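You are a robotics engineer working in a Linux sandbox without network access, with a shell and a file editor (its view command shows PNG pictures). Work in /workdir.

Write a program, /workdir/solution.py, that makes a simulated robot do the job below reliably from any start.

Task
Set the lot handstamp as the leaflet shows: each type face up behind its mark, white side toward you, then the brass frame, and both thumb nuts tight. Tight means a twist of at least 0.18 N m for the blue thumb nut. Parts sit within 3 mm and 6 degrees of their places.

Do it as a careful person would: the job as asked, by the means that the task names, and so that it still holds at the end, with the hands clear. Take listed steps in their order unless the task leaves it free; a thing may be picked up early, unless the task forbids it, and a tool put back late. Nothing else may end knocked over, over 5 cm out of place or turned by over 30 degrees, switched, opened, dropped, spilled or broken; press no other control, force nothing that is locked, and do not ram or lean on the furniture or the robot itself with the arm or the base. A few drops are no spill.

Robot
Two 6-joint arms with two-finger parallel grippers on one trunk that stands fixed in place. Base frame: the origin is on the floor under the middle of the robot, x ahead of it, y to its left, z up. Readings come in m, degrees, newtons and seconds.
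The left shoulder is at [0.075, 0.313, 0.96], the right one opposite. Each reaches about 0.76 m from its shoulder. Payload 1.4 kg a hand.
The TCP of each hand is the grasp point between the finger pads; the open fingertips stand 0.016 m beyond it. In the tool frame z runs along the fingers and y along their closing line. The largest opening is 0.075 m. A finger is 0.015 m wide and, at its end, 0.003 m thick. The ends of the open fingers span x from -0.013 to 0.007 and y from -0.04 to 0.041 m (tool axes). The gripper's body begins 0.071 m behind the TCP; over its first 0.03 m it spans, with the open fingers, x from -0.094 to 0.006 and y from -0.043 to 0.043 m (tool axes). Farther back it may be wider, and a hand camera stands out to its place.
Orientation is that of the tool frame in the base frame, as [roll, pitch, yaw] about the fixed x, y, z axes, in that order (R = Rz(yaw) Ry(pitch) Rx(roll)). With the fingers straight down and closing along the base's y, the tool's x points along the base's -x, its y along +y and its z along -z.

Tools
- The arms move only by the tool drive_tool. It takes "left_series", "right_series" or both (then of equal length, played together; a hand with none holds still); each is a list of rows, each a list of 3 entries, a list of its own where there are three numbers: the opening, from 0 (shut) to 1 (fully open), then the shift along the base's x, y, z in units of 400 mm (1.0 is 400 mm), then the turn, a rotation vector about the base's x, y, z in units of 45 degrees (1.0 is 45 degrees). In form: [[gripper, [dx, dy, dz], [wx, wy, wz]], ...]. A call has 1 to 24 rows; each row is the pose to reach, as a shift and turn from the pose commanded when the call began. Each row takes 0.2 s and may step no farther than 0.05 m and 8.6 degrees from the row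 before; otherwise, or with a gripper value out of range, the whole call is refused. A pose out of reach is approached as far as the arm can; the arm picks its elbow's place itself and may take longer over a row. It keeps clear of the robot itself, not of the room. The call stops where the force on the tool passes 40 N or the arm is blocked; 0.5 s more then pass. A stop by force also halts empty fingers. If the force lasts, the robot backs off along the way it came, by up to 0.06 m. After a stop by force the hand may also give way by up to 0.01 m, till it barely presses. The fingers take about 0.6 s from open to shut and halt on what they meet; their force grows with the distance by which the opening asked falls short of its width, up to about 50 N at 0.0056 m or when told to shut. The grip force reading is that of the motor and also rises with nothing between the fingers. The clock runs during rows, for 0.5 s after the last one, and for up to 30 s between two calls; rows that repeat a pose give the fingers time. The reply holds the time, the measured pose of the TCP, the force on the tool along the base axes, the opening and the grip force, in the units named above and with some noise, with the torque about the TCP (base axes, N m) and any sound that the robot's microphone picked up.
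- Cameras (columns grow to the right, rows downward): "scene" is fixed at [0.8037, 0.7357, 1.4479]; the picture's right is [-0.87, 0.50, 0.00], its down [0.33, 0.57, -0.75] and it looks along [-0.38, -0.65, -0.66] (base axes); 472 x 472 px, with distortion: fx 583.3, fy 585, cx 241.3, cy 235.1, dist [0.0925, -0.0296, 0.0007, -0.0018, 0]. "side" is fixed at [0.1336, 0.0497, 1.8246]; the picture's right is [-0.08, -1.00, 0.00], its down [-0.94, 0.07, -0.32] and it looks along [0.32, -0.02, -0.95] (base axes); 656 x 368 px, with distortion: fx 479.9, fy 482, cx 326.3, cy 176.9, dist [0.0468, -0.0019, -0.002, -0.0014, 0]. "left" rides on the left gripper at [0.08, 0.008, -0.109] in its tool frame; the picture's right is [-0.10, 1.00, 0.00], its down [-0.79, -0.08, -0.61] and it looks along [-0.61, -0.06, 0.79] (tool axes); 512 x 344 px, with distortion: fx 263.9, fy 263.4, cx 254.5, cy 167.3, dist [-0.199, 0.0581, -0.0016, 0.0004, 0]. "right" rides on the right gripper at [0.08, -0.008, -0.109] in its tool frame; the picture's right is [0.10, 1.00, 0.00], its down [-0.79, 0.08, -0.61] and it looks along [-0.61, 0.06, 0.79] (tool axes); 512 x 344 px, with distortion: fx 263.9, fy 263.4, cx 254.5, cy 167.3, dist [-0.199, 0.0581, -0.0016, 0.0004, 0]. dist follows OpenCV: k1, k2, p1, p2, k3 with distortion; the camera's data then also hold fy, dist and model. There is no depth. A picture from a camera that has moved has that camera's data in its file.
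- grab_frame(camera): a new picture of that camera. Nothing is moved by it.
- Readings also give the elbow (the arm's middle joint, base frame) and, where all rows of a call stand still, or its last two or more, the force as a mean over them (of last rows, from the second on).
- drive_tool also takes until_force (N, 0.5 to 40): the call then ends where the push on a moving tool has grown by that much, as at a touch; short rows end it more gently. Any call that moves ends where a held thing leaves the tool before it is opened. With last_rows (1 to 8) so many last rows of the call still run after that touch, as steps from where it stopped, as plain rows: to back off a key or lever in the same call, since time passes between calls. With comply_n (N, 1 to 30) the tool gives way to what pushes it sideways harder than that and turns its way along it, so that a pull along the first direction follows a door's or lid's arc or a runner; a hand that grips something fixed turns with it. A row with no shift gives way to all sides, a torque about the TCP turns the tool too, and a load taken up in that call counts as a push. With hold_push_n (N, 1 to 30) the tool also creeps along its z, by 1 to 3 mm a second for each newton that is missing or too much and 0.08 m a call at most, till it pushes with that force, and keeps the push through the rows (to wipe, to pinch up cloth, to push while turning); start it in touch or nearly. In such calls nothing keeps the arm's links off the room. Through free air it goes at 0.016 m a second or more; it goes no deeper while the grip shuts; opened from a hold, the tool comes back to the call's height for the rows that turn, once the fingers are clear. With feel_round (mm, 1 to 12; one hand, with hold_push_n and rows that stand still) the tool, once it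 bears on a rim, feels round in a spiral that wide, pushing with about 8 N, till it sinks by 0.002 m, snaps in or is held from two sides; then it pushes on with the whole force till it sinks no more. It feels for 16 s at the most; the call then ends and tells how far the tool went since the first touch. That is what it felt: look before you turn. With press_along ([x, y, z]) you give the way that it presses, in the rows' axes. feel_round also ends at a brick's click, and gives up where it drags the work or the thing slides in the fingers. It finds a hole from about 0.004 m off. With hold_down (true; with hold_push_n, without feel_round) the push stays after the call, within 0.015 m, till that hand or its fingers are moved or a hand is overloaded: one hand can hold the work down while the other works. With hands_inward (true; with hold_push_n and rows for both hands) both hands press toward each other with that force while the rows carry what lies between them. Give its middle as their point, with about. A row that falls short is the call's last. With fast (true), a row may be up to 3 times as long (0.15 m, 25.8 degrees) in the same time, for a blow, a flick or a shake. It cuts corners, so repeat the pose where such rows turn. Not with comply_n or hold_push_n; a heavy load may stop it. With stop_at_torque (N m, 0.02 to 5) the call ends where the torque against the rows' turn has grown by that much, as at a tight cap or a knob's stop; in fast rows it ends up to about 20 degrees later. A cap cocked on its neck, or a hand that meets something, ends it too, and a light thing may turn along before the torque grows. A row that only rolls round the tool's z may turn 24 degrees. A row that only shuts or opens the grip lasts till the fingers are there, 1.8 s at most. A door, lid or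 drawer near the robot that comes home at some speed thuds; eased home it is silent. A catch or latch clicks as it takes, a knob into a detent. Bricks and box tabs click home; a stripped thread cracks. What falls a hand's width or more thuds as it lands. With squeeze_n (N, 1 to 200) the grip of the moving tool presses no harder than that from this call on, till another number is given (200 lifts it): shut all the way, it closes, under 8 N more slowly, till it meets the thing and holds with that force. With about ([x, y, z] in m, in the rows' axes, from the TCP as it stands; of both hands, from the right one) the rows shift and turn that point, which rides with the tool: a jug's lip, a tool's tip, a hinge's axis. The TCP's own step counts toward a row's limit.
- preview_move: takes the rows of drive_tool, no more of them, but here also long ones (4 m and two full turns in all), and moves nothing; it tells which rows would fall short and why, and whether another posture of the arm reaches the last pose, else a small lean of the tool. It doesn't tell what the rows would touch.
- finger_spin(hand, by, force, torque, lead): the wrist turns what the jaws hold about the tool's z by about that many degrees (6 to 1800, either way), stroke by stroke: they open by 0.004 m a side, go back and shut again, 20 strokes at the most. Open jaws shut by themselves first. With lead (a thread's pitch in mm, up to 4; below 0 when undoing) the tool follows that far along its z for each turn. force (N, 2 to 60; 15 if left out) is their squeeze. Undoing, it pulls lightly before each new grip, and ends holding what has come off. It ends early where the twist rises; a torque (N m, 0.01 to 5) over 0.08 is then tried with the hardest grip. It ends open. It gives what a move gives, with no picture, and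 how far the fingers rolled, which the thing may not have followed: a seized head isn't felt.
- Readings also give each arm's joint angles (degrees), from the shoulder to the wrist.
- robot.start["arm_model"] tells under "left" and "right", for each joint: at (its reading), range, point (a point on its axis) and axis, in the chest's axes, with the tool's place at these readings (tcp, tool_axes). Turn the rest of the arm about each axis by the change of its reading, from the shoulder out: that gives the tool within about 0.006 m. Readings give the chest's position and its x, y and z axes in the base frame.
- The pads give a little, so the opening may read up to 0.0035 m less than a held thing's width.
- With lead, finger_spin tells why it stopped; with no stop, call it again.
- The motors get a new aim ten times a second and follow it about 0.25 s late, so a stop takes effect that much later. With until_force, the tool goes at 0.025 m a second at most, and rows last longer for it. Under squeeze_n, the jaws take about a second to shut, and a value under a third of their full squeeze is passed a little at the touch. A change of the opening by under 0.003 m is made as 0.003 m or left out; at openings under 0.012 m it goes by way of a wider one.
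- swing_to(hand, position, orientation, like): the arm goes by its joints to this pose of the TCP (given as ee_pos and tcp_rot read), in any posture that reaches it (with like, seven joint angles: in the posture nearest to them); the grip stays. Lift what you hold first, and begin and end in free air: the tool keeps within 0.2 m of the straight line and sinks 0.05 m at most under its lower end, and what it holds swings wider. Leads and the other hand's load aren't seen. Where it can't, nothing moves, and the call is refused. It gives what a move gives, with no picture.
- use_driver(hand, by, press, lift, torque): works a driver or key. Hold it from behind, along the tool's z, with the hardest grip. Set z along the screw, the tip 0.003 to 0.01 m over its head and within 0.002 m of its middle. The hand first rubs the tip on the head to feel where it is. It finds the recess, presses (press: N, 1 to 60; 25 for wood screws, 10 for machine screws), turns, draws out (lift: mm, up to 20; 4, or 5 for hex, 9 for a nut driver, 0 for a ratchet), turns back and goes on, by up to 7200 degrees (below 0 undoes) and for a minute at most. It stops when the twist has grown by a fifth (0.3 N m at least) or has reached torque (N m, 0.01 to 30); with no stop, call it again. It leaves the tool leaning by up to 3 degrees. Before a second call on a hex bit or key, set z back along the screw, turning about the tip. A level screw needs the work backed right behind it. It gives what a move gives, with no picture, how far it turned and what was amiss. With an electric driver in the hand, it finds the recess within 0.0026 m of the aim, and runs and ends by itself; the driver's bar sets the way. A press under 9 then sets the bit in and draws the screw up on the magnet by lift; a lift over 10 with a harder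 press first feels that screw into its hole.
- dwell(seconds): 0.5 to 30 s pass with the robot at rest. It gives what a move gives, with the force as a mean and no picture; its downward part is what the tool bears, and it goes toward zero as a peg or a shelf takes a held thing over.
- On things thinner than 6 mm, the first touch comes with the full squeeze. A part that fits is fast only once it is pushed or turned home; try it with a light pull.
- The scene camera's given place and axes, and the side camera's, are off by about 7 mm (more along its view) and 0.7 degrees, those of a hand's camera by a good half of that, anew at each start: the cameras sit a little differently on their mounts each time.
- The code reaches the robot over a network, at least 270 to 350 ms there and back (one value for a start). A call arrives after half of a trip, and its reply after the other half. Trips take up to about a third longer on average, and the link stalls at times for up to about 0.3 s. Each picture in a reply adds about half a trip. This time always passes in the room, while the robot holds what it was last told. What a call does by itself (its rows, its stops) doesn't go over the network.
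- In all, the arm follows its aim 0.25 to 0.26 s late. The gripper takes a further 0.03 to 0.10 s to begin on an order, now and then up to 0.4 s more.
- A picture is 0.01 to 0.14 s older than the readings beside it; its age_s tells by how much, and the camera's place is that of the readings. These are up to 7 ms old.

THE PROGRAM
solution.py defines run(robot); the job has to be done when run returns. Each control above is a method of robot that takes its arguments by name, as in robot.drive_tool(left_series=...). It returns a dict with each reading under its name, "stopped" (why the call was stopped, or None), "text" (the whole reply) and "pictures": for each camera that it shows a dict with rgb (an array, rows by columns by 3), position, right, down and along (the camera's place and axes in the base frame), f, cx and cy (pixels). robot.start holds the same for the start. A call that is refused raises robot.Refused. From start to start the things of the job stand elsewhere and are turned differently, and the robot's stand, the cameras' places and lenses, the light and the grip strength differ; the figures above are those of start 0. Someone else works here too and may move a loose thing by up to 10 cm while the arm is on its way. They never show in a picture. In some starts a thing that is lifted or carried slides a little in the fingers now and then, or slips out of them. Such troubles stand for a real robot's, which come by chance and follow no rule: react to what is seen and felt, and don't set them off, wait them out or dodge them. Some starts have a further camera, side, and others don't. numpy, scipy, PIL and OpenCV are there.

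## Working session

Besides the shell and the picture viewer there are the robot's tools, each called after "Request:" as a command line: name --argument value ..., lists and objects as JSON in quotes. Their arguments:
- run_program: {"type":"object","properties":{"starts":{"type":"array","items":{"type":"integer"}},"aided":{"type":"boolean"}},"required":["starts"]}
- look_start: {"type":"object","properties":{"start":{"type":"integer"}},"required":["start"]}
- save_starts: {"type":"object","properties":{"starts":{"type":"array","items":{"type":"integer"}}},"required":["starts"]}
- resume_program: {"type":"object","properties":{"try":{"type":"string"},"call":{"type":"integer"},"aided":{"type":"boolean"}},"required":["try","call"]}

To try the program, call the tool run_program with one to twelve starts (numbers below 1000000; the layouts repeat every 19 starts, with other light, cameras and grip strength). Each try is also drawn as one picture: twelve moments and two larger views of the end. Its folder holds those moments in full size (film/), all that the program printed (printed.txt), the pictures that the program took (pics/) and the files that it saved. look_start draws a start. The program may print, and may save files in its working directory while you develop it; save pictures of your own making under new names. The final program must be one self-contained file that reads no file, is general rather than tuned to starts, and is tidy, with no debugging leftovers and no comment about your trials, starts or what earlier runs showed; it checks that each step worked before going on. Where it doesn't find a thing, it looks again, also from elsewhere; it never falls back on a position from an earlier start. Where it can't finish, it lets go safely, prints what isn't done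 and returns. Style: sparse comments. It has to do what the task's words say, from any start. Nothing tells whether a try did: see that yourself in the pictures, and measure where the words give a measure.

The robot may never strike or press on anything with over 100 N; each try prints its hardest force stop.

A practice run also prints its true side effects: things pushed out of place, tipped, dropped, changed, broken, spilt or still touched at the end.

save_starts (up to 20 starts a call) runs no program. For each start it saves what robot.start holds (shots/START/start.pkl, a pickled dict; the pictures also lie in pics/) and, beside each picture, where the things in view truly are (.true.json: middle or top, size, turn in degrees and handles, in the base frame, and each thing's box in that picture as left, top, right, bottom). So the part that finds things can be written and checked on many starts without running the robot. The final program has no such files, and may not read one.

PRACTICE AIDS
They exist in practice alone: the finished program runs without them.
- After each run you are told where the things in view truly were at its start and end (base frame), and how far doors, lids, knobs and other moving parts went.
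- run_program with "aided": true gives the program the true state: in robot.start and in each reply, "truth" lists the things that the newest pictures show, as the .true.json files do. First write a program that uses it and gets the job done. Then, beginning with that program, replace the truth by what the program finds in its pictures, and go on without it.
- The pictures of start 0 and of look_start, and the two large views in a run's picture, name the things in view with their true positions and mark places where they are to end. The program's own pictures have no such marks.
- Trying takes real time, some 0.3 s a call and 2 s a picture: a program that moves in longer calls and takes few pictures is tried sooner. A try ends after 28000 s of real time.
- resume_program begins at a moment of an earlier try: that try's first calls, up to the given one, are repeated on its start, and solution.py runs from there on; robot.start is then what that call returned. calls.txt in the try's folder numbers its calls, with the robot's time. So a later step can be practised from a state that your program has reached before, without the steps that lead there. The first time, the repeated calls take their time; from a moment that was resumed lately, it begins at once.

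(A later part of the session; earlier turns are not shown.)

```bash
cd /workdir; cat src/g_job.py
```

```text
# ---------------------------------------------------------------- handling

RELAY_COST, DETOUR_COST = 6, 40
NO_WAY = np.inf, None, None, None
SQUEEZES = {'type': 20, 'nut': 25, 'frame': 200}
WEIGHTS = {'type': 0, 'nut': 0, 'frame': 4.4}
# A type enters the slot tipped forward by this many degrees.
TIP = 4


class Handler(Bench):
    """Takes parts, passes them on and sets them down."""

    def __init__(self, robot):
        super().__init__(robot)
        self.used_spots, self.troubled = [], False

    def options(self, body, T, seating, most=10, without=()):
        """The cheapest ways to take a thing from a pose or to seat it there: (cost, arm, grip)."""
        grips = [g for g in grips_for(body.kind) if g.seats or not seating]
        obstacles, options = self.obstacles(body, *without), []
        tools = T @ np.array([g.tool for g in grips])
        for arm in self.arms:
            costs = reach_costs(arm, tools)
            if seating and body.kind == 'type':
                costs = np.maximum(costs, reach_costs(arm, nudged(T, np.r_[0, 0, 0, Y * TIP * DEG]) @ inv(T) @ tools))
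            costs, ways = costs + [g.cost + self.grudges[arm, g] for g in grips] + self.whims(len(grips)), []
            for k in np.argsort(costs):
                if np.isinf(costs[k]) or len(ways) >= most and costs[k] > sorted(w[0] for w in ways)[most - 1]:
                    break
                ways.append((costs[k] + room_cost(arm, obstacles, tools[k], grips[k], seating), arm, grips[k]))
            options += sorted((w for w in ways if np.isfinite(w[0])), key=by_first)[:most]
        return sorted(options, key=by_first)

    def spots(self, body):
        """Free places where a thing can be set down, to be taken anew."""
        if body.kind == 'frame':
            spots = [yawed((x, y, TABLE), a) for x in (-125, -110) for y in range(-200, 201, 40) for a in (-10, 0, 10)]
        else:
            spots = [yawed((x, y, z), a) for x, z in ((-112, TABLE), (-56, 0)) for y in range(-120, 121, 40)
                     for a in range(0, 360, 30)]
        obstacles, outline = self.obstacles(body), body.outline[body.outline[:, 2] < 2] + 12 * Z
        return np.array([T for T in spots if obstacles.distance(carried(T, outline)).min() > 9])

    def relay(self, body, takes, seats, spots, best=NO_WAY):
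        """The best way by a spot, if it beats `best`. Where one spot won't do, it leads toward the middle."""
        obstacles = self.obstacles(body)
        if not takes or not len(spots):
            return best
        there = np.array([cost + reach_costs(arm, spots @ grip.down) for cost, arm, grip in takes])
        back = np.array([cost + reach_costs(arm, spots @ grip.tool) for cost, arm, grip in seats]
                        + [DETOUR_COST + np.abs(yaw_of(spots)) / 15 + np.abs(spots[:, 1, 3]) / 20])
        totals = RELAY_COST + there[:, None] + back + np.abs(spots[:, 1, 3]) / 200 + (spots[:, 2, 3] < 0) / 2
        totals += self.whims(len(spots))

        @functools.cache
        def room(arm, grip, spot, down):
            return room_cost(arm, obstacles, spots[spot] @ (grip.down if down else grip.tool), grip)

        for i, k, spot in zip(*np.unravel_index(np.argsort(totals, None), totals.shape)):
            if not totals[i, k, spot] < best[0] - 1:
                break
            cost = totals[i, k, spot] + room(*takes[i][1:], spot, True)
            if cost < best[0] and k < len(seats):
                cost += room(*seats[k][1:], spot, False)
            best = min(best, (cost, *takes[i][1:], spots[spot]), key=by_first)
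        return best

    def by_spot(self, body, takes, seats=(), best=NO_WAY):
        """Like `relay`; a fallen type that can't be stood up at once is laid down where it can."""
        spots = self.spots(body)
        best = self.relay(body, takes, seats, spots, best)
        if best is not NO_WAY or body.kind != 'type' or body.standing_type or not len(spots):
            return best
        takes = [(cost, arm, dataclasses.replace(grip, down=None)) for cost, arm, grip in takes]
        for attitude in sorted(body.attitudes(), key=lambda T: -T[2, :3] @ body.T[2, :3]):
            rightings = [(reach_costs(arm, spots @ grip.down).min(), arm, grip) for arm in self.arms
                         for grip in grips_for('type') if not grip.seats and (attitude @ grip.tool)[2, 2] < -0.6]
            best = self.relay(body, takes, rightings, spots @ attitude)
            if best is not NO_WAY:
                break
        return best

    def plan(self, body, goal):
        """The cost and the first move of the best way to a goal: arm, grip, and a spot if it goes by one."""
        obstacles, poses = self.obstacles(body), body.poses_alike()
        seats, best, chosen = self.options(body, goal, True, 40), NO_WAY, body.T
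        for seat_cost, arm, grip in seats:
            if seat_cost > min(best[0], seats[0][0] + 10) or body.name == UNREAD:
                break
            for cost, T in zip(seat_cost + reach_costs(arm, poses @ grip.tool), poses):
                if cost < best[0] and (cost := cost + room_cost(arm, obstacles, T @ grip.tool, grip)) < best[0]:
                    best, chosen = (cost, arm, grip, None), T
        if seats and best[0] > RELAY_COST + seats[0][0]:
            takes = self.options(body, body.T, False, 10 if body.T[2, 2] > 0.9 else 40)
            best = self.by_spot(body, takes, seats[:10], best)
        if best[3] is None:
            body.T = chosen
        return best

    def pick(self, arm, body, grip):
        self.grudges[arm, grip] += 3
        self.use(arm)
        self.travel(arm, shifted(body.T @ grip.tool, Z * 45), grip.opening)
        share = 0
        for height, within in ((21, 2), (0, 1.2)):
            self.take_stock(arm)
            share = max(share - 0.1, self.found.get(body, (0, 0))[1])
            if body not in self.bodies or height == 0 and share < 0.4:
                body.sure = False
                raise Trouble('the %s is not where it was' % body.name)
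            if np.isinf(room_cost(arm, self.obstacles(body), body.T @ grip.tool, grip)):
                raise Trouble('no room for the fingers at the ' + body.name)
            arm.settle(shifted(body.T @ grip.tool, Z * height), within)
        arm.set_opening(0, may_stop=True, squeeze_n=SQUEEZES[body.kind])
        if not -4.5 < arm.opening - grip.width < 2.5:
            arm.set_opening(grip.opening)
            self.forget(body)
            raise Trouble('missed the ' + body.name)

        def between_pads(tool):
            return nudged(inv(grip.tool), gap(inv(tool) @ body.T, inv(grip.tool)) * (1, 0, 1, 0, 1, 0))

        body.T = nudged(body.T, gap(arm.tool @ between_pads(arm.tool), body.T) * (1, 1, 0, 0, 0, 1))
        body.doubt = spread((1, 1, 0.2), (0.7, 0.7, 1.5))
        with contextlib.suppress(Unseen):
            self.look(arm)
        arm.taken = arm.anchor = arm.grip = between_pads(arm.tool)
        arm.held, body.holder, arm.way, arm.burden = body, arm, grip, WEIGHTS[body.kind]
        arm.slide(shifted(arm.tool, Z * 45))
        self.look(arm)

    def put(self, arm, spot):
        body = arm.held

        def resting():
            tool = spot @ arm.way.down @ inv(arm.grip @ arm.way.tool)
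            lowest = np.vstack([carried(arm.grip, body.outline), finger_points(arm.opening, [17], 5)])
            return shifted(tool, Z * (carried(spot, body.outline)[:, 2].min() - carried(tool, lowest)[:, 2].min()))

        self.travel(arm, shifted(resting(), Z * 35))
        self.take_stock(arm)
        arm.slide(shifted(resting(), Z * 5))
        arm.slide(shifted(resting(), -Z), 3)
        self.release(arm, 14)
        self.used_spots.append(spot[:3, 3])
        body.sure = body.name != UNREAD and body.T[:3, 2] @ spot[:3, 2] > 0.9
        body.T = nudged(spot, gap(body.T, spot) * (1, 1, 0, 0, 0, 1))
        body.doubt = ON_GROUND
        arm.slide(shifted(arm.tool, Z * 45))
        self.take_stock(arm)

    @staticmethod
    def release(arm, extra):
        if arm.burden:
            arm.unload()
        arm.held.holder = None
        arm.held = None
        arm.set_opening(arm.opening + extra)

    def in_the_way(self, body):
        """A loose part that keeps the hands from a thing, if there is one; spare types come last."""
        points = carried(body.T, body.outline)
        others = sorted((b for b in self.loose() if b is not body and (self.whim > 1 or not b.spare)),
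                        key=lambda b: Boxes(b.solid.placed(b.T)).distance(points).min() + 30 * b.spare)
        for count, other in enumerate([None] + others[:5]):
            if self.options(body, body.T, False, 1, others[:count]):
                return other

    def fetch(self, name, goal):
        """Gets a part into a hand that can seat it at its goal."""
        for _ in range(7):
            body = self.find(name, goal[:3, 3])
            _, arm, grip, spot = self.plan(body, goal)
            if arm:
                self.pick(arm, body, grip)
                if spot is None:
                    return arm
                self.put(arm, spot)
            elif other := self.in_the_way(body):
                self.move_aside(other)
            else:
                body.sure = False
                break
        raise Trouble('no way to take the ' + name)

    def set_aside(self, arm):
        _, _, grip, spot = self.by_spot(arm.held, [(0, arm, arm.way)])
        if spot is None:
            raise Trouble('nowhere to put the ' + arm.held.name)
        arm.way = grip
        self.put(arm, spot)

    def move_aside(self, body):
        _, arm, grip, spot = self.by_spot(body, self.options(body, body.T, False, 40))
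        if arm is None:
            raise Trouble('no way to take the ' + body.name)
        self.pick(arm, body, grip)
        self.put(arm, spot)

    def clear_hand(self):
        """Brings the working hand up and empty."""
        arm = self.active or self.arms[0]
        arm.aim_anew()
        if arm.held:
            arm.set_opening(0, 3, may_stop=True)
            if arm.opening < arm.way.width - 6:
                self.forget(arm.held)
                arm.held, arm.burden = None, 0
        if not arm.held and arm.asked == 0:
            arm.set_opening(arm.opening + 12)
        if arm.tool[2, 3] < 90 and not arm.slide(shifted(arm.tool, Z * 40), may_stop=True):
            arm.slide(shifted(arm.tool, (-25, 0, 25)), may_stop=True)
        if arm.held:
            with contextlib.suppress(Unseen):
                self.look(arm)
            self.set_aside(arm)

    def persist(self, step, *arguments, tries=8):
        """Repeats a step till it works."""
        self.grudges.clear()
        for arm in self.arms:
            arm.caution = 0
        for attempt in range(tries):
            self.whim = attempt
            try:
                if attempt:
                    self.clear_hand()
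                return step(*arguments)
            except Exception as trouble:
                print('Trouble:', trouble)
                self.troubled = True
                if attempt == tries - 1:
                    raise

    def doubt_line(self):
        """Allows for the seated types being pushed along their slot."""
        for body in self.bodies:
            if body.seated and body.kind == 'type':
                body.doubt = spread((0.2, 1.5, 0.1), 0.4)

    @staticmethod
    def work(arm, *stages):
        """Takes the held thing through stages: a pose that may lie beyond what it touches, a pace and a push ahead."""
        tool, path, pushes = arm.tool, [], [0]
        for T, pace, push in stages:
            leg, tool = arm.line(tool, T @ inv(arm.grip), pace, False), T @ inv(arm.grip)
            path += list(leg)
            pushes += list(np.linspace(pushes[-1], push, len(leg) + 1)[1:])
        arm.follow(np.array(path), forces=np.outer(pushes[1:], X))

    def ease_down(self, arm, goal, ledges):
        """Works the held thing down to its goal on the block, past the ledges that it may land on.

        Each ledge is given by its height, the height at which it is passed, and where along the block its gap lies.
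        """
        def at(x, y, z):
            return self.block.T @ goal @ pose((x, y, z)) @ inv(arm.grip)

        def off():
            return (inv(self.block.T @ goal) @ arm.held.T)[:3, 3]

        def passes(top, below, along):
            arm.tremble([at(0, along, z) for z in np.linspace(off()[2], top - 2, int(abs(off()[2] - top)) + 2)],
                        strength=0.8, fade=4)
            centre, rows = np.array([0, along]), np.arange(18)
            for radius in (0, 1.3, 2.2, 3, 1.7):
                if off()[2] < below:
                    break
                angles = rows * 0.5 + self.rng.uniform(0, 2 * np.pi)
                ring = radius * np.interp(rows, (0, 3, 15, 17), (0, 1, 1, 0)) * [np.cos(angles), np.sin(angles)]
                push = np.minimum(rows / 3, 1) * (2 + 0.3 * arm.burden)
                arm.tremble([at(*xy, top - 2) for xy in centre + ring.T], -push[:, None] * Z, 0.8, 5)
                centre = np.clip(centre - 0.6 * (off()[:2] - (0, along)), -3, 3)
            return off()[2] < below

        def rise(height):
            arm.tremble([at(0, 0, z) for z in np.linspace(off()[2], height, 8)], strength=0.7, fade=4)
            return off()[2]

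        hover, along = ledges[0][0] + 7, ledges[0][2]
        self.travel(arm, at(0, along, hover + 16))
        self.look(arm)
        for _ in range(6):
            for _ in range(2):
                arm.poise(at(0, along, hover), tries=2)
                self.look(arm)
            self.doubt_line()
            if all(passes(*ledge) for ledge in ledges):
                with contextlib.suppress(Unseen):
                    self.look(arm)
                if off()[2] < ledges[-1][1] + 1:
                    return
            height = off()[2]
            if rise(height + 5) < height + 2.2 and arm.held.kind == 'nut':
                # The thread has caught it.
                rise(height)
                return
            rise(hover + 2)
        raise Trouble('the %s would not go on' % arm.held.name)


# --------------------------------------------------------------------- job

NUT_OPENING, THREAD = 42, 1.0
# Twists in N m that count as tight, stroke by stroke; they allow for the friction in the readings.
TWISTS = 0.45, 0.45, 0.4, 0.36, 0.33
NUT_SEAT = BLOCK_TOP + FRAME_THICK


class Job(Handler):
    def __init__(self, robot):
        super().__init__(robot)
        self.side, self.line, self.frame, self.nuts, self.tight = 1, [], None, {}, set()
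        self.inspected = False

    def slot_place(self, count, side):
        """The pose of a type in a row that is packed from the slot's end toward -side."""
        return self.block.T @ pose((0, side * ((count + 0.5) * TYPE_WIDTH - SLOT_END), SLOT_FLOOR))

    def place_of(self, body):
        """For planning the line counts as packed, since each new type pushes it together."""
< truncated lines 325-331 >
...()}, 0
            for count, glyph in enumerate(LINE[::side]):
                costs[side] += min(self.plan(types[glyph], self.slot_place(count, side))[0], 100)
                types[glyph].T = self.slot_place(count, side)
            for body, T in poses.items():
                body.T = T
        self.side = min(costs, key=costs.get)

    def seat_type(self):
        """Sets the next type down along its neighbour."""
        count, side = len(self.line), self.side

        def at(x, y, z, tip=TIP):
            return self.slot_place(count, side) @ pose((x, side * y, z), turn(Y * tip * DEG))

        def off():
            return (inv(at(0, 0, 0, 0)) @ body.T)[:3, 3] * (1, side, 1)

        arm = self.fetch('type ' + LINE[::side][count], at(0, 0, 0, 0))
        body = arm.held
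        self.travel(arm, at(-2, 5, 44) @ inv(arm.grip))
        self.look(arm)
        for more in range(5):
            arm.settle(at(-2, 4, 17) @ inv(arm.grip), 1.5, 2)
            self.look(arm)
            along, press, push = (-0.5 - more / 2 if count else 5), -2 - more, 1.5 + 0.4 * more
            self.work(arm, (at(-2.5, along, 14), 3, 0), (at(-2.5, along, 6), 3, 0), (at(2, along, 5), 1.1, push),
                      (at(2, -1, press), 2.5, 0.7 * push))
            if off()[2] < 6.5 + 0.4 * more:
                self.work(arm, (at(1, -1, press, 0), 4, 0), (at(0, -5, press - 1, 0), 2, 0))
                self.look(arm)
                # A type that has slid in the fingers seems too high or too far along.
                if off()[2] < min(2.5 + 1.5 * more, 6.5) and -6 < off()[1] < 2.5 + more:
                    break
        else:
            raise Trouble('the %s would not go into the slot' % body.name)
        self.release(arm, 9)
        body.T = at(0, np.clip(off()[1], 0, 1), 0, 0)
        body.doubt, body.seated = spread((0.2, 0.7, 0.1), 0.4), True
        self.line.append(body)
        arm.slide(shifted(arm.tool, Z * 40))

    def add_type(self):
        if self.whim:
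            self.check_line()
        if len(self.line) < len(LINE):
            self.clear_block('type ' + LINE[::self.side][len(self.line)])
            self.seat_type()
            self.look(self.active)
            if self.offset(self.line[-1]) is None:
                self.check_line()

    def offset(self, body):
        """How far along the slot the last picture shows a type from its mark; None unless it sits right."""
        mark = self.block.T @ pose((0, (LINE.index(body.name[-1]) - 3.5) * PITCH, SLOT_FLOOR))
        face = Face(self.view, body.T[:3, 3] + FACE * Z)
        _, fit, T = face.best(face.like(body.name, mark, 20))
        off = gap(inv(mark) @ T, pose())
        reads_right = self.frame or face.lead(body.name, mark) > -0.03
        if fit > 0.7 and reads_right and abs(off[0]) < 1.8 and abs(off[1]) < 4.5:
            body.T = mark @ pose(off[1] * Y)
            return off[1]

    def offsets(self, types):
        """The offsets of some seated types, from as many views from the front as it takes."""
        offsets = [None] * len(types)
        for whim in (0, 4, 8):
            unread = [body for body, offset in zip(types, offsets) if offset is None]
            if unread:
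                self.look(self.view_from(np.mean([b.middle for b in unread], 0) + 12 * Z, 50, facing=0, whim=whim))
                offsets = [self.offset(body) if offset is None else offset for body, offset in zip(types, offsets)]
        return offsets

    def check_line(self):
        """Reads the line; from the first type on that doesn't sit right, its types count as loose again."""
        offsets, wrong = self.offsets(self.line), []
        while None in offsets:
            body = self.line.pop()
            body.seated, body.sure = False, True
            if offsets.pop() is None:
                wrong.append(body.name)
                self.forget(body)
        for name in wrong:
            print('Trouble: the %s does not sit right' % name)
            self.find(name)

    def clear_block(self, wanted):
        """Moves what lies loose on the block away, unless it is just the part wanted next."""
        strays = [body for body in self.loose() if (np.abs(body.middle[:2]) < (30, 115)).all()]
        if [body.name for body in strays] != [wanted]:
            for body in sorted(strays, key=lambda b: -self.side * b.middle[1]):
                self.move_aside(body)

    def set_line(self):
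        self.persist(self.choose_side)
        for _ in range(3 * len(LINE)):
            self.persist(self.add_type)
            if len(self.line) == len(LINE):
                self.persist(self.check_line)
            if len(self.line) == len(LINE):
                return
        raise Trouble('the line does not read right')

    def lay_frame(self):
        goal = pose(Z * BLOCK_TOP)
        self.clear_block(FRAME)
        arm = self.fetch(FRAME, self.block.T @ goal)
        frame = arm.held
        middle = np.mean([(inv(self.block.T) @ self.line[end].T)[1, 3] for end in (0, -1)])
        self.ease_down(arm, goal, [(24.5, 21, middle), (18, 14.5, 0), (0, 4, 0)])
        self.release(arm, 10)
        frame.T = self.block.T @ goal
        arm.slide(shifted(arm.tool, Z * 45))
        return frame

    def set_frame(self):
        def sits():
            return np.abs(carried(inv(self.block.T) @ frame.T, frame.outline) - frame.outline - BLOCK_TOP * Z).max() < 2.5

        frame = self.find(FRAME)
        if not sits():
            frame = self.lay_frame()
        frame.doubt, self.block.doubt = spread((0.7, 0.7, 1), (0.5, 0.5, 0.4)), spread((1, 1, 0.05), (0.02, 0.02, 0.4))
        self.doubt_line()
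        for whim in (0, 4, 8):
            self.look(self.view_from(frame.middle, 80, whim=whim) if whim else self.active)
            if self.found.get(frame, (0, 0))[1] > 0.55 and sits():
                self.frame, frame.seated = frame, True
                return
        self.forget(frame)
        raise Trouble('the frame does not lie flat on the block')

    def spread_line(self):
        """Shares the slot's play out by pushing half of the types along, so that none is left far from its mark."""
        for limit in (1.7, 1.7, 2, 2.3):
            offsets = self.offsets(self.line)
            if None in offsets or max(np.abs(offsets)) < limit:
                return
            way = -np.sign(max(offsets, key=abs))
            obstacles, grips = self.obstacles(*self.line), [g for g in grips_for('type') if g.seats]
            tools = self.block.T @ pose((0, way * TYPE_WIDTH, SLOT_FLOOR + 2)) @ np.array([g.tool for g in grips])
            ways = [(cost + grip.cost + room_cost(arm, obstacles, tool, grip), arm, tool) for arm in self.arms
                    for cost, grip, tool in zip(reach_costs(arm, tools), grips, tools)]
            cost, arm, tool = min(ways, key=by_first)
            if np.isinf(cost):
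                return
            self.use(arm)
            self.travel(arm, shifted(tool, Z * 30), 30)
            self.look(arm)
            arm.settle(tool, 1.2)
            arm.set_opening(0, squeeze_n=10)
            arm.slide(shifted(arm.tool, 12 * way * Y), 2, may_stop=True)
            arm.set_opening(26)
            self.doubt_line()
            arm.slide(shifted(arm.tool, Z * 35))

    def start_nut(self, stud):
        goal = pose((0, stud, STUD_TOP))
        arm = self.fetch(NUT, shifted(self.block.T @ goal, -4 * Z))
        nut = arm.held
        self.ease_down(arm, goal, [(0, -2.6, 0)])
        self.release(arm, 16)
        nut.T, nut.doubt, nut.seated = shifted(self.block.T @ goal, Z * -3.8), spread((0.7, 0.7, 1), 0.3), True
        self.nuts[stud] = nut
        arm.slide(shifted(arm.tool, Z * 30))

    def strokes_for(self, centre):
        """The arm, tilt and yaws of the longest stroke that can be made round a stud."""
        obstacles = self.obstacles(self.block, self.frame, *self.nuts.values())
        yaws, best = np.arange(-180, 181, 10), (0, None)
        for arm, tilt in itertools.product(self.arms, (0, 10, 20, 30, 40, -10, -20, -30)):
            tools = pose(centre) @ np.array([nut_grip(yaw, tilt) for yaw in yaws])
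            good = reach_costs(arm, tools) < 2.5
            good[good] = clearance(arm, obstacles, tools[good], NUT_OPENING) > 2
            for run in (list(run) for ok, run in itertools.groupby(yaws, dict(zip(yaws, good)).get) if ok):
                run = run[max(len(run) - 18, 0) // 2:][:18]
                merit = run[-1] - run[0] - abs(tilt) / 2 + 15 * (arm is self.active)
                if len(run) > 2:
                    best = max(best, (merit, arm, tilt, run[-1], run[0]), key=by_first)
        if best[1] is None:
            raise Trouble('no room to turn a nut')
        return best[1:]

    def fit_nut(self, stud):
        """Starts a nut on a stud, runs it down with light strokes and tightens it."""
        def seat():
            return carried(self.block.T, np.array([[0, stud, NUT_SEAT]]))[0]

        def at(yaw):
            return pose(np.r_[seat()[:2], nut.T[2, 3]]) @ nut_grip(yaw, tilt)

        def sweep(begin, end, lift=0):
            tools = np.array([at(yaw) for yaw in np.linspace(begin, end, abs(end - begin) // 7 + 2)])
            return arm.joints_for(shifted(tools, Z * lift))[0]

        def twist():
            return arm.reply[arm.side + '_wrist_torque'][2]

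        def give_up(why):
            self.forget(self.nuts.pop(stud))
            raise Trouble('the nut ' + why)

        def gauge():
            for _ in range(3):
                nut.doubt = spread((0.5, 0.5, 1), 0.2)
                self.look(arm)
                sight, miss = unit(nut.T[:3, 3] + NUT_THICK * Z - self.view.place), seat() - nut.T[:3, 3]
                if self.found.get(nut, (0, 0))[1] > 0.45 and norm(miss[:2]) < 5:
                    nut.T = shifted(nut.T, sight * (miss[:2] @ sight[:2]) / (sight[:2] @ sight[:2] + 0.03))
                    return nut.T[2, 3] - seat()[2]
            give_up('is not on its stud')

        def stroke():
            """A light stroke: how far it went, and whether the nut held it back."""
            arm.set_opening(0, 1, may_stop=True, squeeze_n=10)
            # A nut that was taken too low must not be lifted off its stud.
            low = min(gap(arm.tool, at(first))[2] + 1, 0)
            whole = arm.follow(sweep(first, last, low), may_stop=True, stop_at_torque=0.1)
            if whole:
                idle.append(twist())
            end = min(range(first, last - 1, -2), key=lambda yaw: norm(gap(arm.tool, at(yaw))[3:]))
            arm.set_opening(NUT_OPENING, 1)
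            nut.T = shifted(nut.T, -Z * np.clip(nut.T[2, 3] - seat()[2], 0, (first - end) / 360 * THREAD))
            arm.follow(sweep(end, first))
            return first - end, not whole or idle[-1] > np.median(idle) + 0.1

        def hard_stroke():
            """A short stroke with the hardest grip; gives the twist that the nut bore."""
            arm.set_opening(0, 1, may_stop=True, squeeze_n=200)
            felt = [0]
            for yaw in range(first - 3, max(last, first - 36) - 1, -3):
                arm.send(np.tile(arm.aim_for(at(yaw)), (2, 1)), 0, may_stop=True)
                felt.append(twist() - np.median(idle))
                if felt[-1] > TWISTS[0] or arm.opening < 22 or norm(gap(arm.tool, at(yaw))[:2]) > 5:
                    break
            arm.set_opening(NUT_OPENING, 1)
            arm.follow(sweep(yaw, first))
            return max(felt)

        def tighten():
            for enough in TWISTS:
                felt = hard_stroke()
                if felt > enough or felt < 0.15:
                    break
            return felt > enough

        if stud not in self.nuts:
            self.start_nut(stud)
        nut = self.nuts[stud]
        arm, tilt, first, last = self.strokes_for(seat())
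        self.use(arm)
        self.travel(arm, shifted(at(first), Z * 30), NUT_OPENING)
        gauge()
        arm.settle(at(first), 1.2)
        idle, turned, gauged = [0], 0, [(0, gauge())]
        while turned < 12 * 360:
            angle, snug = stroke()
            turned += max(angle, 30)
            if snug or turned > gauged[-1][0] + 330:
                gauged.append((turned, gauge()))
                height = gauged[-1][1]
                stalled = [turned - then for then, was in gauged if was < height + 0.5][0]
                if height < 2.2 + 0.3 * self.whim and (snug or stalled > 330) and tighten():
                    self.tight.add(stud)
                    arm.slide(shifted(arm.tool, Z * 35))
                    return
                if height > 4 and stalled > 900:
                    give_up('does not take the thread')
        raise Trouble('the nut does not get tight')

    def inspect(self):
        if any(offset is None or abs(offset) > 3 for offset in self.offsets(self.line)):
            raise Trouble('the line does not read right')

    def put_back(self, name):
        """Stands a spare type in its place again if it was moved aside, turned or knocked over."""
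        home = self.homes[name]
        for _ in range(3):
            self.take_stock(self.view_from(home[:3, 3] + 20 * Z, 55))
            body = self.find(name, home[:3, 3])
            shift, swing = norm(np.split(gap(body.T, home), 2), axis=1)
            # One that somebody else has shifted stays where it is.
            if swing < 20 * DEG and (shift < 30 or all(norm(body.T[:3, 3] - spot) > 25 for spot in self.used_spots)):
                return
            self.put(self.fetch(name, home), home)
        raise Trouble('the %s is not back in its place' % name)

    def do(self):
        self.persist(self.survey, tries=1)
        self.set_line()
        for step in (self.set_frame, self.spread_line, self.inspect):
            self.persist(step)
        for stud in (STUD_Y, -STUD_Y):
            self.persist(self.fit_nut, stud)
        for name in list(self.homes) if self.troubled else ():
            self.persist(self.put_back, name, tries=4)
        self.persist(self.inspect, tries=3)
        self.inspected = True

    def leave(self):
        arm = self.active
        if arm:
                self.persist(self.clear_hand)
            if arm.held:
                arm.slide(shifted(arm.tool, -Z * arm.tool[2, 3]), may_stop=True, until_force=6)
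                self.release(arm, 14)
            self.persist(self.park, arm)

    def undone(self):
        missing = ['type ' + glyph for glyph in LINE[::self.side][len(self.line):]]
        missing += ['the brass frame'] * (self.frame is None) + ['a tight thumb nut'] * (2 - len(self.tight))
        return missing or ['the last check'] * (not self.inspected)


def run(robot):
    job = Job(robot)
    for stage in (job.do, job.leave):
        try:
            stage()
        except Exception as trouble:
            print('Stopped:', trouble)
    print('Not done: ' + ', '.join(job.undone()) if job.undone() else 'The handstamp is set.')
```

Request:
run_program --starts '[323,324,326,331,334,335,336,338]' --aided true

```text
start 323: the program ran to its end; ended at 1718 s after 834 calls; force stops 0; side effects: none; picture: runs/065_start323/film.png
truly, at the start (base frame, m): figure nine type middle [0.483, 0.405, 0.74], turned -90.0 degrees; figure two type middle [0.483, 0.317, 0.74], turned -90.0 degrees; letter l type middle [0.483, 0.273, 0.74], turned -90.0 degrees; figure three type middle [0.545, 0.361, 0.74], turned -90.0 degrees; figure seven type middle [0.545, 0.317, 0.74], turned -90.0 degrees; figure four type middle [0.545, 0.273, 0.74], turned -90.0 degrees; letter t type middle [0.483, -0.161, 0.74], turned -90.0 degrees; letter o type middle [0.483, -0.205, 0.74], turned -90.0 degrees; brass clamp frame middle [0.643, -0.113, 0.738], turned -90.0 degrees; blue thumb nut middle [0.553, -0.095, 0.728], turned -90.0 degrees; blue thumb nut middle [0.553, -0.165, 0.728], turned -90.0 degrees; packing carton front flap middle [0.57, 0.565, 0.87], turned to 6.0 degrees (shut -90.0, open 60.0); letter e type middle [0.483, 0.361, 0.74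], turned -90.0 degrees; packing carton right flap middle [0.63, 0.48, 0.866], turned to 5.0 degrees (shut -90.0, open 60.0); packing carton left flap middle [0.63, 0.65, 0.866], turned to 7.0 degrees (shut -90.0, open 60.0); figure five type middle [0.545, 0.405, 0.74], turned -90.0 degrees
truly, at the end (base frame, m): figure nine type middle [0.529, 0.135, 0.756], turned -90.0 degrees; figure two type middle [0.529, 0.121, 0.756], turned -90.0 degrees; letter l type middle [0.528, 0.051, 0.756], turned -90.0 degrees; figure three type middle [0.529, 0.149, 0.756], turned -90.0 degrees; figure seven type middle [0.529, 0.106, 0.756], turned -90.0 degrees; figure four type middle [0.529, 0.092, 0.756], turned -90.0 degrees; letter t type middle [0.529, 0.078, 0.756], turned -90.0 degrees; letter o type middle [0.528, 0.064, 0.756], turned -90.0 degrees; brass clamp frame middle [0.528, 0.1, 0.752], turned 90.0 degrees; blue thumb nut middle [0.529, 0.194, 0.762], turned -160.0 degrees; blue thumb nut middle [0.529, 0.006, 0.762], turned -100.0 degrees; letter e type middle [0.484, 0.361, 0.74], turned -90.0 degrees; packing carton front flap middle [0.57, 0.565, 0.87], turned to 6.0 degrees (shut -90.0, open 60.0); figure five type middle [0.546, 0.405, 0.74], turned -90.0 degrees; packing carton right flap middle [0.63, 0.48, 0.866], turned to 5.0 degrees (shut -90.0, open 60.0); packing carton left flap middle [0.63, 0.65, 0.866], turned to 7.0 degrees (shut -90.0, open 60.0)
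truly, parts that move: packing carton front flap turns from -90 (shut) to 60 (open) degrees: 6 at the start, 6 to 6 on the way, 6 at the end; packing carton right flap turns from -90 (shut) to 60 (open) degrees: 5 at the start, 5 to 5 on the way, 5 at the end; packing carton left flap turns from -90 (shut) to 60 (open) degrees: 7 at the start, 7 to 7 on the way, 7 at the end
Trouble: the nut is not where it was
The handstamp is set.

start 324: the program ran to its end; ended at 1743 s after 818 calls; force stops 0; side effects: none; picture: runs/065_start324/film.png
truly, at the start (base frame, m): figure nine type middle [0.483, 0.205, 0.74], turned -90.0 degrees; figure two type middle [0.483, 0.117, 0.74], turned -90.0 degrees; letter l type middle [0.483, 0.073, 0.74], turned -90.0 degrees; figure three type middle [0.545, 0.161, 0.74], turned -90.0 degrees; figure seven type middle [0.545, 0.117, 0.74], turned -90.0 degrees; figure four type middle [0.545, 0.073, 0.74], turned -90.0 degrees; letter t type middle [0.483, -0.361, 0.74], turned -90.0 degrees; letter o type middle [0.483, -0.405, 0.74], turned -90.0 degrees; brass clamp frame middle [0.643, -0.313, 0.738], turned -90.0 degrees; blue thumb nut middle [0.546, -0.281, 0.728], turned 78.0 degrees; blue thumb nut middle [0.553, -0.365, 0.728], turned -90.0 degrees; packing carton front flap middle [0.57, 0.365, 0.87], turned to 6.0 degrees (shut -90.0, open 60.0); packing carton left flap middle [0.63, 0.45, 0.866], turned to 7.0 degrees (shut -90.0, open 60.0); dispatch card middle [0.53, 0.6, 0.71], turned -87.0 degrees; packing carton right flap middle [0.63, 0.28, 0.866], turned to 5.0 degrees (shut -90.0, open 60.0); packing carton middle [0.63, 0.365, 0.773], turned -90.0 degrees
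truly, at the end (base frame, m): figure nine type middle [0.528, -0.064, 0.756], turned -90.0 degrees; figure two type middle [0.528, -0.078, 0.756], turned -90.0 degrees; letter l type middle [0.527, -0.148, 0.756], turned -90.0 degrees; figure three type middle [0.528, -0.05, 0.756], turned -90.0 degrees; figure seven type middle [0.528, -0.092, 0.756], turned -90.0 degrees; figure four type middle [0.528, -0.106, 0.756], turned -90.0 degrees; letter t type middle [0.528, -0.12, 0.756], turned -90.0 degrees; letter o type middle [0.528, -0.134, 0.756], turned -90.0 degrees; brass clamp frame middle [0.527, -0.1, 0.752], turned 89.0 degrees; blue thumb nut middle [0.529, -0.005, 0.762], turned -171.0 degrees; blue thumb nut middle [0.527, -0.193, 0.762], turned 52.0 degrees; packing carton front flap middle [0.57, 0.365, 0.87], turned to 6.0 degrees (shut -90.0, open 60.0); figure one type middle [0.483, -0.316, 0.74], turned -90.0 degrees; letter f type middle [0.483, -0.272, 0.74], turned -90.0 degrees; dispatch card middle [0.53, 0.6, 0.71], turned -87.0 degrees; packing carton left flap middle [0.63, 0.45, 0.866], turned to 7.0 degrees (shut -90.0, open 60.0)
truly, parts that move: packing carton front flap turns from -90 (shut) to 60 (open) degrees: 6 at the start, 6 to 6 on the way, 6 at the end; packing carton left flap turns from -90 (shut) to 60 (open) degrees: 7 at the start, 7 to 7 on the way, 7 at the end; packing carton right flap turns from -90 (shut) to 60 (open) degrees: 5 at the start, 5 to 5 on the way, 5 at the end
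The handstamp is set.

start 326: the program ran to its end; ended at 1617 s after 727 calls; force stops 0; side effects: none; picture: runs/065_start326/film.png
truly, at the start (base frame, m): figure nine type middle [0.483, 0.405, 0.74], turned -90.0 degrees; figure two type middle [0.483, 0.317, 0.74], turned -90.0 degrees; letter l type middle [0.483, 0.273, 0.74], turned -90.0 degrees; figure three type middle [0.545, 0.361, 0.74], turned -90.0 degrees; figure seven type middle [0.545, 0.317, 0.74], turned -90.0 degrees; figure four type middle [0.545, 0.273, 0.74], turned -90.0 degrees; letter t type middle [0.483, -0.161, 0.74], turned -90.0 degrees; letter o type middle [0.484, -0.216, 0.74], turned -27.0 degrees; brass clamp frame middle [0.643, -0.113, 0.738], turned -90.0 degrees; blue thumb nut middle [0.553, -0.095, 0.728], turned -90.0 degrees; blue thumb nut middle [0.553, -0.165, 0.728], turned -90.0 degrees; packing carton front flap middle [0.57, 0.565, 0.87], turned to 6.0 degrees (shut -90.0, open 60.0); letter e type middle [0.483, 0.361, 0.74], turned -90.0 degrees; figure five type middle [0.545, 0.405, 0.74], turned -90.0 degrees; packing carton right flap middle [0.63, 0.48, 0.866], turned to 5.0 degrees (shut -90.0, open 60.0); figure one type middle [0.483, -0.117, 0.74], turned -90.0 degrees
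truly, at the end (base frame, m): figure nine type middle [0.528, 0.134, 0.756], turned -90.0 degrees; figure two type middle [0.528, 0.12, 0.756], turned -90.0 degrees; letter l type middle [0.528, 0.051, 0.756], turned -90.0 degrees; figure three type middle [0.528, 0.148, 0.756], turned -90.0 degrees; figure seven type middle [0.528, 0.106, 0.756], turned -90.0 degrees; figure four type middle [0.528, 0.093, 0.756], turned -90.0 degrees; letter t type middle [0.528, 0.079, 0.756], turned -90.0 degrees; letter o type middle [0.528, 0.065, 0.756], turned -90.0 degrees; brass clamp frame middle [0.528, 0.1, 0.752], turned -91.0 degrees; blue thumb nut middle [0.529, 0.194, 0.762], turned -91.0 degrees; blue thumb nut middle [0.528, 0.006, 0.762], turned 146.0 degrees; letter e type middle [0.484, 0.361, 0.74], turned -90.0 degrees; packing carton front flap middle [0.57, 0.565, 0.87], turned to 6.0 degrees (shut -90.0, open 60.0); figure five type middle [0.546, 0.405, 0.74], turned -90.0 degrees; packing carton right flap middle [0.63, 0.48, 0.866], turned to 5.0 degrees (shut -90.0, open 60.0); packing carton left flap middle [0.63, 0.65, 0.866], turned to 7.0 degrees (shut -90.0, open 60.0)
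truly, parts that move: packing carton front flap turns from -90 (shut) to 60 (open) degrees: 6 at the start, 6 to 6 on the way, 6 at the end; packing carton right flap turns from -90 (shut) to 60 (open) degrees: 5 at the start, 5 to 5 on the way, 5 at the end; packing carton left flap turns from -90 (shut) to 60 (open) degrees: 7 at the start, 7 to 7 on the way, 7 at the end
Trouble: something holds the right hand back
Trouble: the frame is not where it was
The handstamp is set.

start 331: the program ran to its end; ended at 1440 s after 663 calls; force stops 0; side effects: none; picture: runs/065_start331/film.png
truly, at the start (base frame, m): figure nine type middle [0.43, 0.369, 0.74], turned 12.0 degrees; figure two type middle [0.433, 0.267, 0.74], turned -90.0 degrees; letter l type middle [0.433, 0.223, 0.74], turned -90.0 degrees; figure three type middle [0.495, 0.311, 0.74], turned -90.0 degrees; figure seven type middle [0.495, 0.267, 0.74], turned -90.0 degrees; figure four type middle [0.495, 0.223, 0.74], turned -90.0 degrees; letter t type middle [0.433, -0.211, 0.74], turned -90.0 degrees; letter o type middle [0.433, -0.255, 0.74], turned -90.0 degrees; brass clamp frame middle [0.593, -0.163, 0.738], turned -90.0 degrees; blue thumb nut middle [0.503, -0.145, 0.728], turned -90.0 degrees; blue thumb nut middle [0.514, -0.21, 0.728], turned -145.0 degrees; packing carton front flap middle [0.52, 0.515, 0.87], turned to 6.0 degrees (shut -90.0, open 60.0); packing carton left flap middle [0.58, 0.6, 0.866], turned to 7.0 degrees (shut -90.0, open 60.0); packing carton right flap middle [0.58, 0.43, 0.866], turned to 5.0 degrees (shut -90.0, open 60.0); packing carton middle [0.58, 0.515, 0.773], turned -90.0 degrees; letter e type middle [0.433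, 0.311, 0.74], turned -90.0 degrees
truly, at the end (base frame, m): figure nine type middle [0.478, 0.086, 0.756], turned -90.0 degrees; figure two type middle [0.478, 0.072, 0.756], turned -90.0 degrees; letter l type middle [0.477, 0.002, 0.756], turned -90.0 degrees; figure three type middle [0.478, 0.1, 0.756], turned -90.0 degrees; figure seven type middle [0.478, 0.058, 0.756], turned -90.0 degrees; figure four type middle [0.478, 0.044, 0.756], turned -90.0 degrees; letter t type middle [0.477, 0.03, 0.756], turned -90.0 degrees; letter o type middle [0.477, 0.016, 0.756], turned -90.0 degrees; brass clamp frame middle [0.477, 0.05, 0.752], turned -90.0 degrees; blue thumb nut middle [0.479, 0.145, 0.762], turned 110.0 degrees; blue thumb nut middle [0.477, -0.043, 0.762], turned -70.0 degrees; packing carton front flap middle [0.52, 0.515, 0.87], turned to 6.0 degrees (shut -90.0, open 60.0); letter e type middle [0.433, 0.311, 0.74], turned -90.0 degrees; packing carton right flap middle [0.58, 0.43, 0.866], turned to 5.0 degrees (shut -90.0, open 60.0); figure five type middle [0.495, 0.355, 0.74], turned -90.0 degrees; packing carton left flap middle [0.58, 0.6, 0.866], turned to 7.0 degrees (shut -90.0, open 60.0)
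truly, parts that move: packing carton front flap turns from -90 (shut) to 60 (open) degrees: 6 at the start, 6 to 6 on the way, 6 at the end; packing carton left flap turns from -90 (shut) to 60 (open) degrees: 7 at the start, 7 to 7 on the way, 7 at the end; packing carton right flap turns from -90 (shut) to 60 (open) degrees: 5 at the start, 5 to 5 on the way, 5 at the end
The handstamp is set.

start 334: the program ran to its end; ended at 1537 s after 689 calls; force stops 0; side effects: none; picture: runs/065_start334/film.png
truly, at the start (base frame, m): figure nine type middle [0.483, 0.205, 0.74], turned -90.0 degrees; figure two type middle [0.483, 0.117, 0.74], turned -90.0 degrees; letter l type middle [0.483, 0.073, 0.74], turned -90.0 degrees; figure three type middle [0.545, 0.161, 0.74], turned -90.0 degrees; figure seven type middle [0.545, 0.117, 0.74], turned -90.0 degrees; figure four type middle [0.545, 0.073, 0.74], turned -90.0 degrees; letter t type middle [0.483, -0.361, 0.74], turned -90.0 degrees; letter o type middle [0.483, -0.405, 0.74], turned -90.0 degrees; brass clamp frame middle [0.643, -0.313, 0.738], turned -90.0 degrees; blue thumb nut middle [0.553, -0.295, 0.728], turned -90.0 degrees; blue thumb nut middle [0.564, -0.378, 0.728], turned 149.0 degrees; packing carton front flap middle [0.57, 0.365, 0.87], turned to 6.0 degrees (shut -90.0, open 60.0); packing carton left flap middle [0.63, 0.45, 0.866], turned to 7.0 degrees (shut -90.0, open 60.0); dispatch card middle [0.53, 0.6, 0.71], turned -87.0 degrees; packing carton right flap middle [0.63, 0.28, 0.866], turned to 5.0 degrees (shut -90.0, open 60.0); packing carton middle [0.63, 0.365, 0.773], turned -90.0 degrees
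truly, at the end (base frame, m): figure nine type middle [0.528, -0.064, 0.756], turned -90.0 degrees; figure two type middle [0.528, -0.078, 0.756], turned -90.0 degrees; letter l type middle [0.527, -0.149, 0.756], turned -90.0 degrees; figure three type middle [0.528, -0.051, 0.756], turned -90.0 degrees; figure seven type middle [0.528, -0.092, 0.756], turned -90.0 degrees; figure four type middle [0.528, -0.106, 0.756], turned -90.0 degrees; letter t type middle [0.528, -0.12, 0.756], turned -90.0 degrees; letter o type middle [0.528, -0.135, 0.756], turned -90.0 degrees; brass clamp frame middle [0.528, -0.1, 0.752], turned -91.0 degrees; blue thumb nut middle [0.529, -0.005, 0.762], turned -130.0 degrees; blue thumb nut middle [0.528, -0.193, 0.762], turned 75.0 degrees; figure one type middle [0.483, -0.317, 0.74], turned -90.0 degrees; packing carton front flap middle [0.57, 0.365, 0.87], turned to 6.0 degrees (shut -90.0, open 60.0); letter f type middle [0.483, -0.273, 0.74], turned -90.0 degrees; dispatch card middle [0.53, 0.6, 0.71], turned -87.0 degrees; packing carton left flap middle [0.63, 0.45, 0.866], turned to 7.0 degrees (shut -90.0, open 60.0)
truly, parts that move: packing carton front flap turns from -90 (shut) to 60 (open) degrees: 6 at the start, 6 to 6 on the way, 6 at the end; packing carton left flap turns from -90 (shut) to 60 (open) degrees: 7 at the start, 7 to 7 on the way, 7 at the end; packing carton right flap turns from -90 (shut) to 60 (open) degrees: 5 at the start, 5 to 5 on the way, 5 at the end
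The handstamp is set.

start 335: the program ran to its end; ended at 1805 s after 786 calls; force stops 0; side effects: none; picture: runs/065_start335/film.png
truly, at the start (base frame, m): figure nine type middle [0.483, 0.305, 0.74], turned -90.0 degrees; figure two type middle [0.483, 0.217, 0.74], turned -90.0 degrees; letter l type middle [0.483, 0.173, 0.74], turned -90.0 degrees; figure three type middle [0.545, 0.261, 0.74], turned -90.0 degrees; figure seven type middle [0.545, 0.217, 0.74], turned -90.0 degrees; figure four type middle [0.545, 0.173, 0.74], turned -90.0 degrees; letter t type middle [0.483, -0.261, 0.74], turned -90.0 degrees; letter o type middle [0.483, -0.305, 0.74], turned -90.0 degrees; brass clamp frame middle [0.643, -0.213, 0.738], turned -90.0 degrees; blue thumb nut middle [0.553, -0.195, 0.728], turned -90.0 degrees; blue thumb nut middle [0.553, -0.265, 0.728], turned -90.0 degrees; packing carton front flap middle [0.57, 0.465, 0.87], turned to 6.0 degrees (shut -90.0, open 60.0); packing carton left flap middle [0.63, 0.55, 0.866], turned to 7.0 degrees (shut -90.0, open 60.0); packing carton right flap middle [0.63, 0.38, 0.866], turned to 5.0 degrees (shut -90.0, open 60.0); dispatch card middle [0.53, 0.7, 0.71], turned -87.0 degrees; packing carton middle [0.63, 0.465, 0.773], turned -90.0 degrees
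truly, at the end (base frame, m): figure nine type middle [0.528, 0.033, 0.756], turned -90.0 degrees; figure two type middle [0.528, 0.02, 0.756], turned -90.0 degrees; letter l type middle [0.528, -0.05, 0.756], turned -90.0 degrees; figure three type middle [0.528, 0.047, 0.756], turned -90.0 degrees; figure seven type middle [0.528, 0.006, 0.756], turned -90.0 degrees; figure four type middle [0.528, -0.008, 0.756], turned -90.0 degrees; letter t type middle [0.528, -0.023, 0.756], turned -90.0 degrees; letter o type middle [0.528, -0.036, 0.756], turned -90.0 degrees; brass clamp frame middle [0.528, -0.001, 0.752], turned 90.0 degrees; blue thumb nut middle [0.529, 0.094, 0.762], turned 155.0 degrees; blue thumb nut middle [0.528, -0.094, 0.762], turned -102.0 degrees; packing carton front flap middle [0.57, 0.465, 0.87], turned to 6.0 degrees (shut -90.0, open 60.0); letter e type middle [0.484, 0.261, 0.74], turned -90.0 degrees; figure one type middle [0.483, -0.217, 0.74], turned -90.0 degrees; packing carton left flap middle [0.63, 0.55, 0.866], turned to 7.0 degrees (shut -90.0, open 60.0); figure five type middle [0.546, 0.305, 0.74], turned -90.0 degrees
truly, parts that move: packing carton front flap turns from -90 (shut) to 60 (open) degrees: 6 at the start, 6 to 6 on the way, 6 at the end; packing carton left flap turns from -90 (shut) to 60 (open) degrees: 7 at the start, 7 to 7 on the way, 7 at the end; packing carton right flap turns from -90 (shut) to 60 (open) degrees: 5 at the start, 5 to 5 on the way, 5 at the end
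Trouble: a pose was out of reach
Trouble: the line does not read right
The handstamp is set.

start 336: the program ran to its end; ended at 1791 s after 824 calls; force stops 0; side effects: none; picture: runs/065_start336/film.png
truly, at the start (base frame, m): figure nine type middle [0.483, 0.355, 0.74], turned -90.0 degrees; figure two type middle [0.483, 0.267, 0.74], turned -90.0 degrees; letter l type middle [0.483, 0.223, 0.74], turned -90.0 degrees; figure three type middle [0.545, 0.311, 0.74], turned -90.0 degrees; figure seven type middle [0.545, 0.267, 0.74], turned -90.0 degrees; figure four type middle [0.545, 0.223, 0.74], turned -90.0 degrees; letter t type middle [0.483, -0.211, 0.74], turned -90.0 degrees; letter o type middle [0.483, -0.264, 0.74], turned 34.0 degrees; brass clamp frame middle [0.643, -0.163, 0.738], turned -90.0 degrees; blue thumb nut middle [0.54, -0.156, 0.728], turned -29.0 degrees; blue thumb nut middle [0.553, -0.215, 0.728], turned -90.0 degrees; packing carton front flap middle [0.57, 0.515, 0.87], turned to 6.0 degrees (shut -90.0, open 60.0); letter e type middle [0.483, 0.311, 0.74], turned -90.0 degrees; packing carton right flap middle [0.63, 0.43, 0.866], turned to 5.0 degrees (shut -90.0, open 60.0); figure one type middle [0.483, -0.167, 0.74], turned -90.0 degrees; figure five type middle [0.545, 0.355, 0.74], turned -90.0 degrees
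truly, at the end (base frame, m): figure nine type middle [0.528, 0.084, 0.756], turned -91.0 degrees; figure two type middle [0.528, 0.07, 0.756], turned -91.0 degrees; letter l type middle [0.527, 0.0, 0.756], turned -90.0 degrees; figure three type middle [0.528, 0.098, 0.756], turned -90.0 degrees; figure seven type middle [0.528, 0.056, 0.756], turned -91.0 degrees; figure four type middle [0.528, 0.041, 0.756], turned -90.0 degrees; letter t type middle [0.528, 0.028, 0.756], turned -90.0 degrees; letter o type middle [0.528, 0.014, 0.756], turned -90.0 degrees; brass clamp frame middle [0.527, 0.05, 0.752], turned -90.0 degrees; blue thumb nut middle [0.529, 0.144, 0.762], turned -91.0 degrees; blue thumb nut middle [0.527, -0.044, 0.762], turned -149.0 degrees; packing carton front flap middle [0.57, 0.515, 0.87], turned to 6.0 degrees (shut -90.0, open 60.0); letter e type middle [0.483, 0.311, 0.74], turned -90.0 degrees; figure five type middle [0.545, 0.355, 0.74], turned -90.0 degrees; packing carton right flap middle [0.63, 0.43, 0.866], turned to 5.0 degrees (shut -90.0, open 60.0); packing carton left flap middle [0.63, 0.6, 0.866], turned to 7.0 degrees (shut -90.0, open 60.0)
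truly, parts that move: packing carton front flap turns from -90 (shut) to 60 (open) degrees: 6 at the start, 6 to 6 on the way, 6 at the end; packing carton right flap turns from -90 (shut) to 60 (open) degrees: 5 at the start, 5 to 5 on the way, 5 at the end; packing carton left flap turns from -90 (shut) to 60 (open) degrees: 7 at the start, 7 to 7 on the way, 7 at the end
The handstamp is set.

start 338: the program ran to its end; ended at 1499 s after 747 calls; force stops 0; side effects: none; picture: runs/065_start338/film.png
truly, at the start (base frame, m): figure nine type middle [0.433, 0.305, 0.74], turned -90.0 degrees; figure two type middle [0.433, 0.217, 0.74], turned -90.0 degrees; letter l type middle [0.433, 0.173, 0.74], turned -90.0 degrees; figure three type middle [0.495, 0.261, 0.74], turned -90.0 degrees; figure seven type middle [0.495, 0.217, 0.74], turned -90.0 degrees; figure four type middle [0.495, 0.173, 0.74], turned -90.0 degrees; letter t type middle [0.433, -0.261, 0.74], turned -90.0 degrees; letter o type middle [0.433, -0.305, 0.74], turned -90.0 degrees; brass clamp frame middle [0.593, -0.213, 0.738], turned -90.0 degrees; blue thumb nut middle [0.503, -0.195, 0.728], turned -90.0 degrees; blue thumb nut middle [0.503, -0.265, 0.728], turned -90.0 degrees; packing carton front flap middle [0.52, 0.465, 0.87], turned to 6.0 degrees (shut -90.0, open 60.0); packing carton left flap middle [0.58, 0.55, 0.866], turned to 7.0 degrees (shut -90.0, open 60.0); packing carton right flap middle [0.58, 0.38, 0.866], turned to 5.0 degrees (shut -90.0, open 60.0); packing carton middle [0.58, 0.465, 0.773], turned -90.0 degrees; packing carton back flap middle [0.639, 0.465, 0.87], turned to 4.0 degrees (shut -90.0, open 60.0)
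truly, at the end (base frame, m): figure nine type middle [0.478, 0.036, 0.756], turned -90.0 degrees; figure two type middle [0.478, 0.022, 0.756], turned -90.0 degrees; letter l type middle [0.477, -0.047, 0.756], turned -90.0 degrees; figure three type middle [0.478, 0.05, 0.756], turned -90.0 degrees; figure seven type middle [0.478, 0.008, 0.756], turned -91.0 degrees; figure four type middle [0.478, -0.006, 0.756], turned -90.0 degrees; letter t type middle [0.478, -0.019, 0.756], turned -90.0 degrees; letter o type middle [0.478, -0.033, 0.756], turned -90.0 degrees; brass clamp frame middle [0.477, 0.0, 0.752], turned -90.0 degrees; blue thumb nut middle [0.479, 0.095, 0.762], turned 110.0 degrees; blue thumb nut middle [0.478, -0.093, 0.762], turned 3.0 degrees; packing carton front flap middle [0.52, 0.465, 0.87], turned to 6.0 degrees (shut -90.0, open 60.0); packing carton left flap middle [0.58, 0.55, 0.866], turned to 7.0 degrees (shut -90.0, open 60.0); packing carton right flap middle [0.58, 0.38, 0.866], turned to 5.0 degrees (shut -90.0, open 60.0); letter e type middle [0.433, 0.262, 0.74], turned -90.0 degrees; figure five type middle [0.495, 0.305, 0.74], turned -90.0 degrees
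truly, parts that move: packing carton front flap turns from -90 (shut) to 60 (open) degrees: 6 at the start, 6 to 6 on the way, 6 at the end; packing carton left flap turns from -90 (shut) to 60 (open) degrees: 7 at the start, 7 to 7 on the way, 7 at the end; packing carton right flap turns from -90 (shut) to 60 (open) degrees: 5 at the start, 5 to 5 on the way, 5 at the end; packing carton back flap turns from -90 (shut) to 60 (open) degrees: 4 at the start, 4 to 4 on the way, 4 at the end
The handstamp is set.
```

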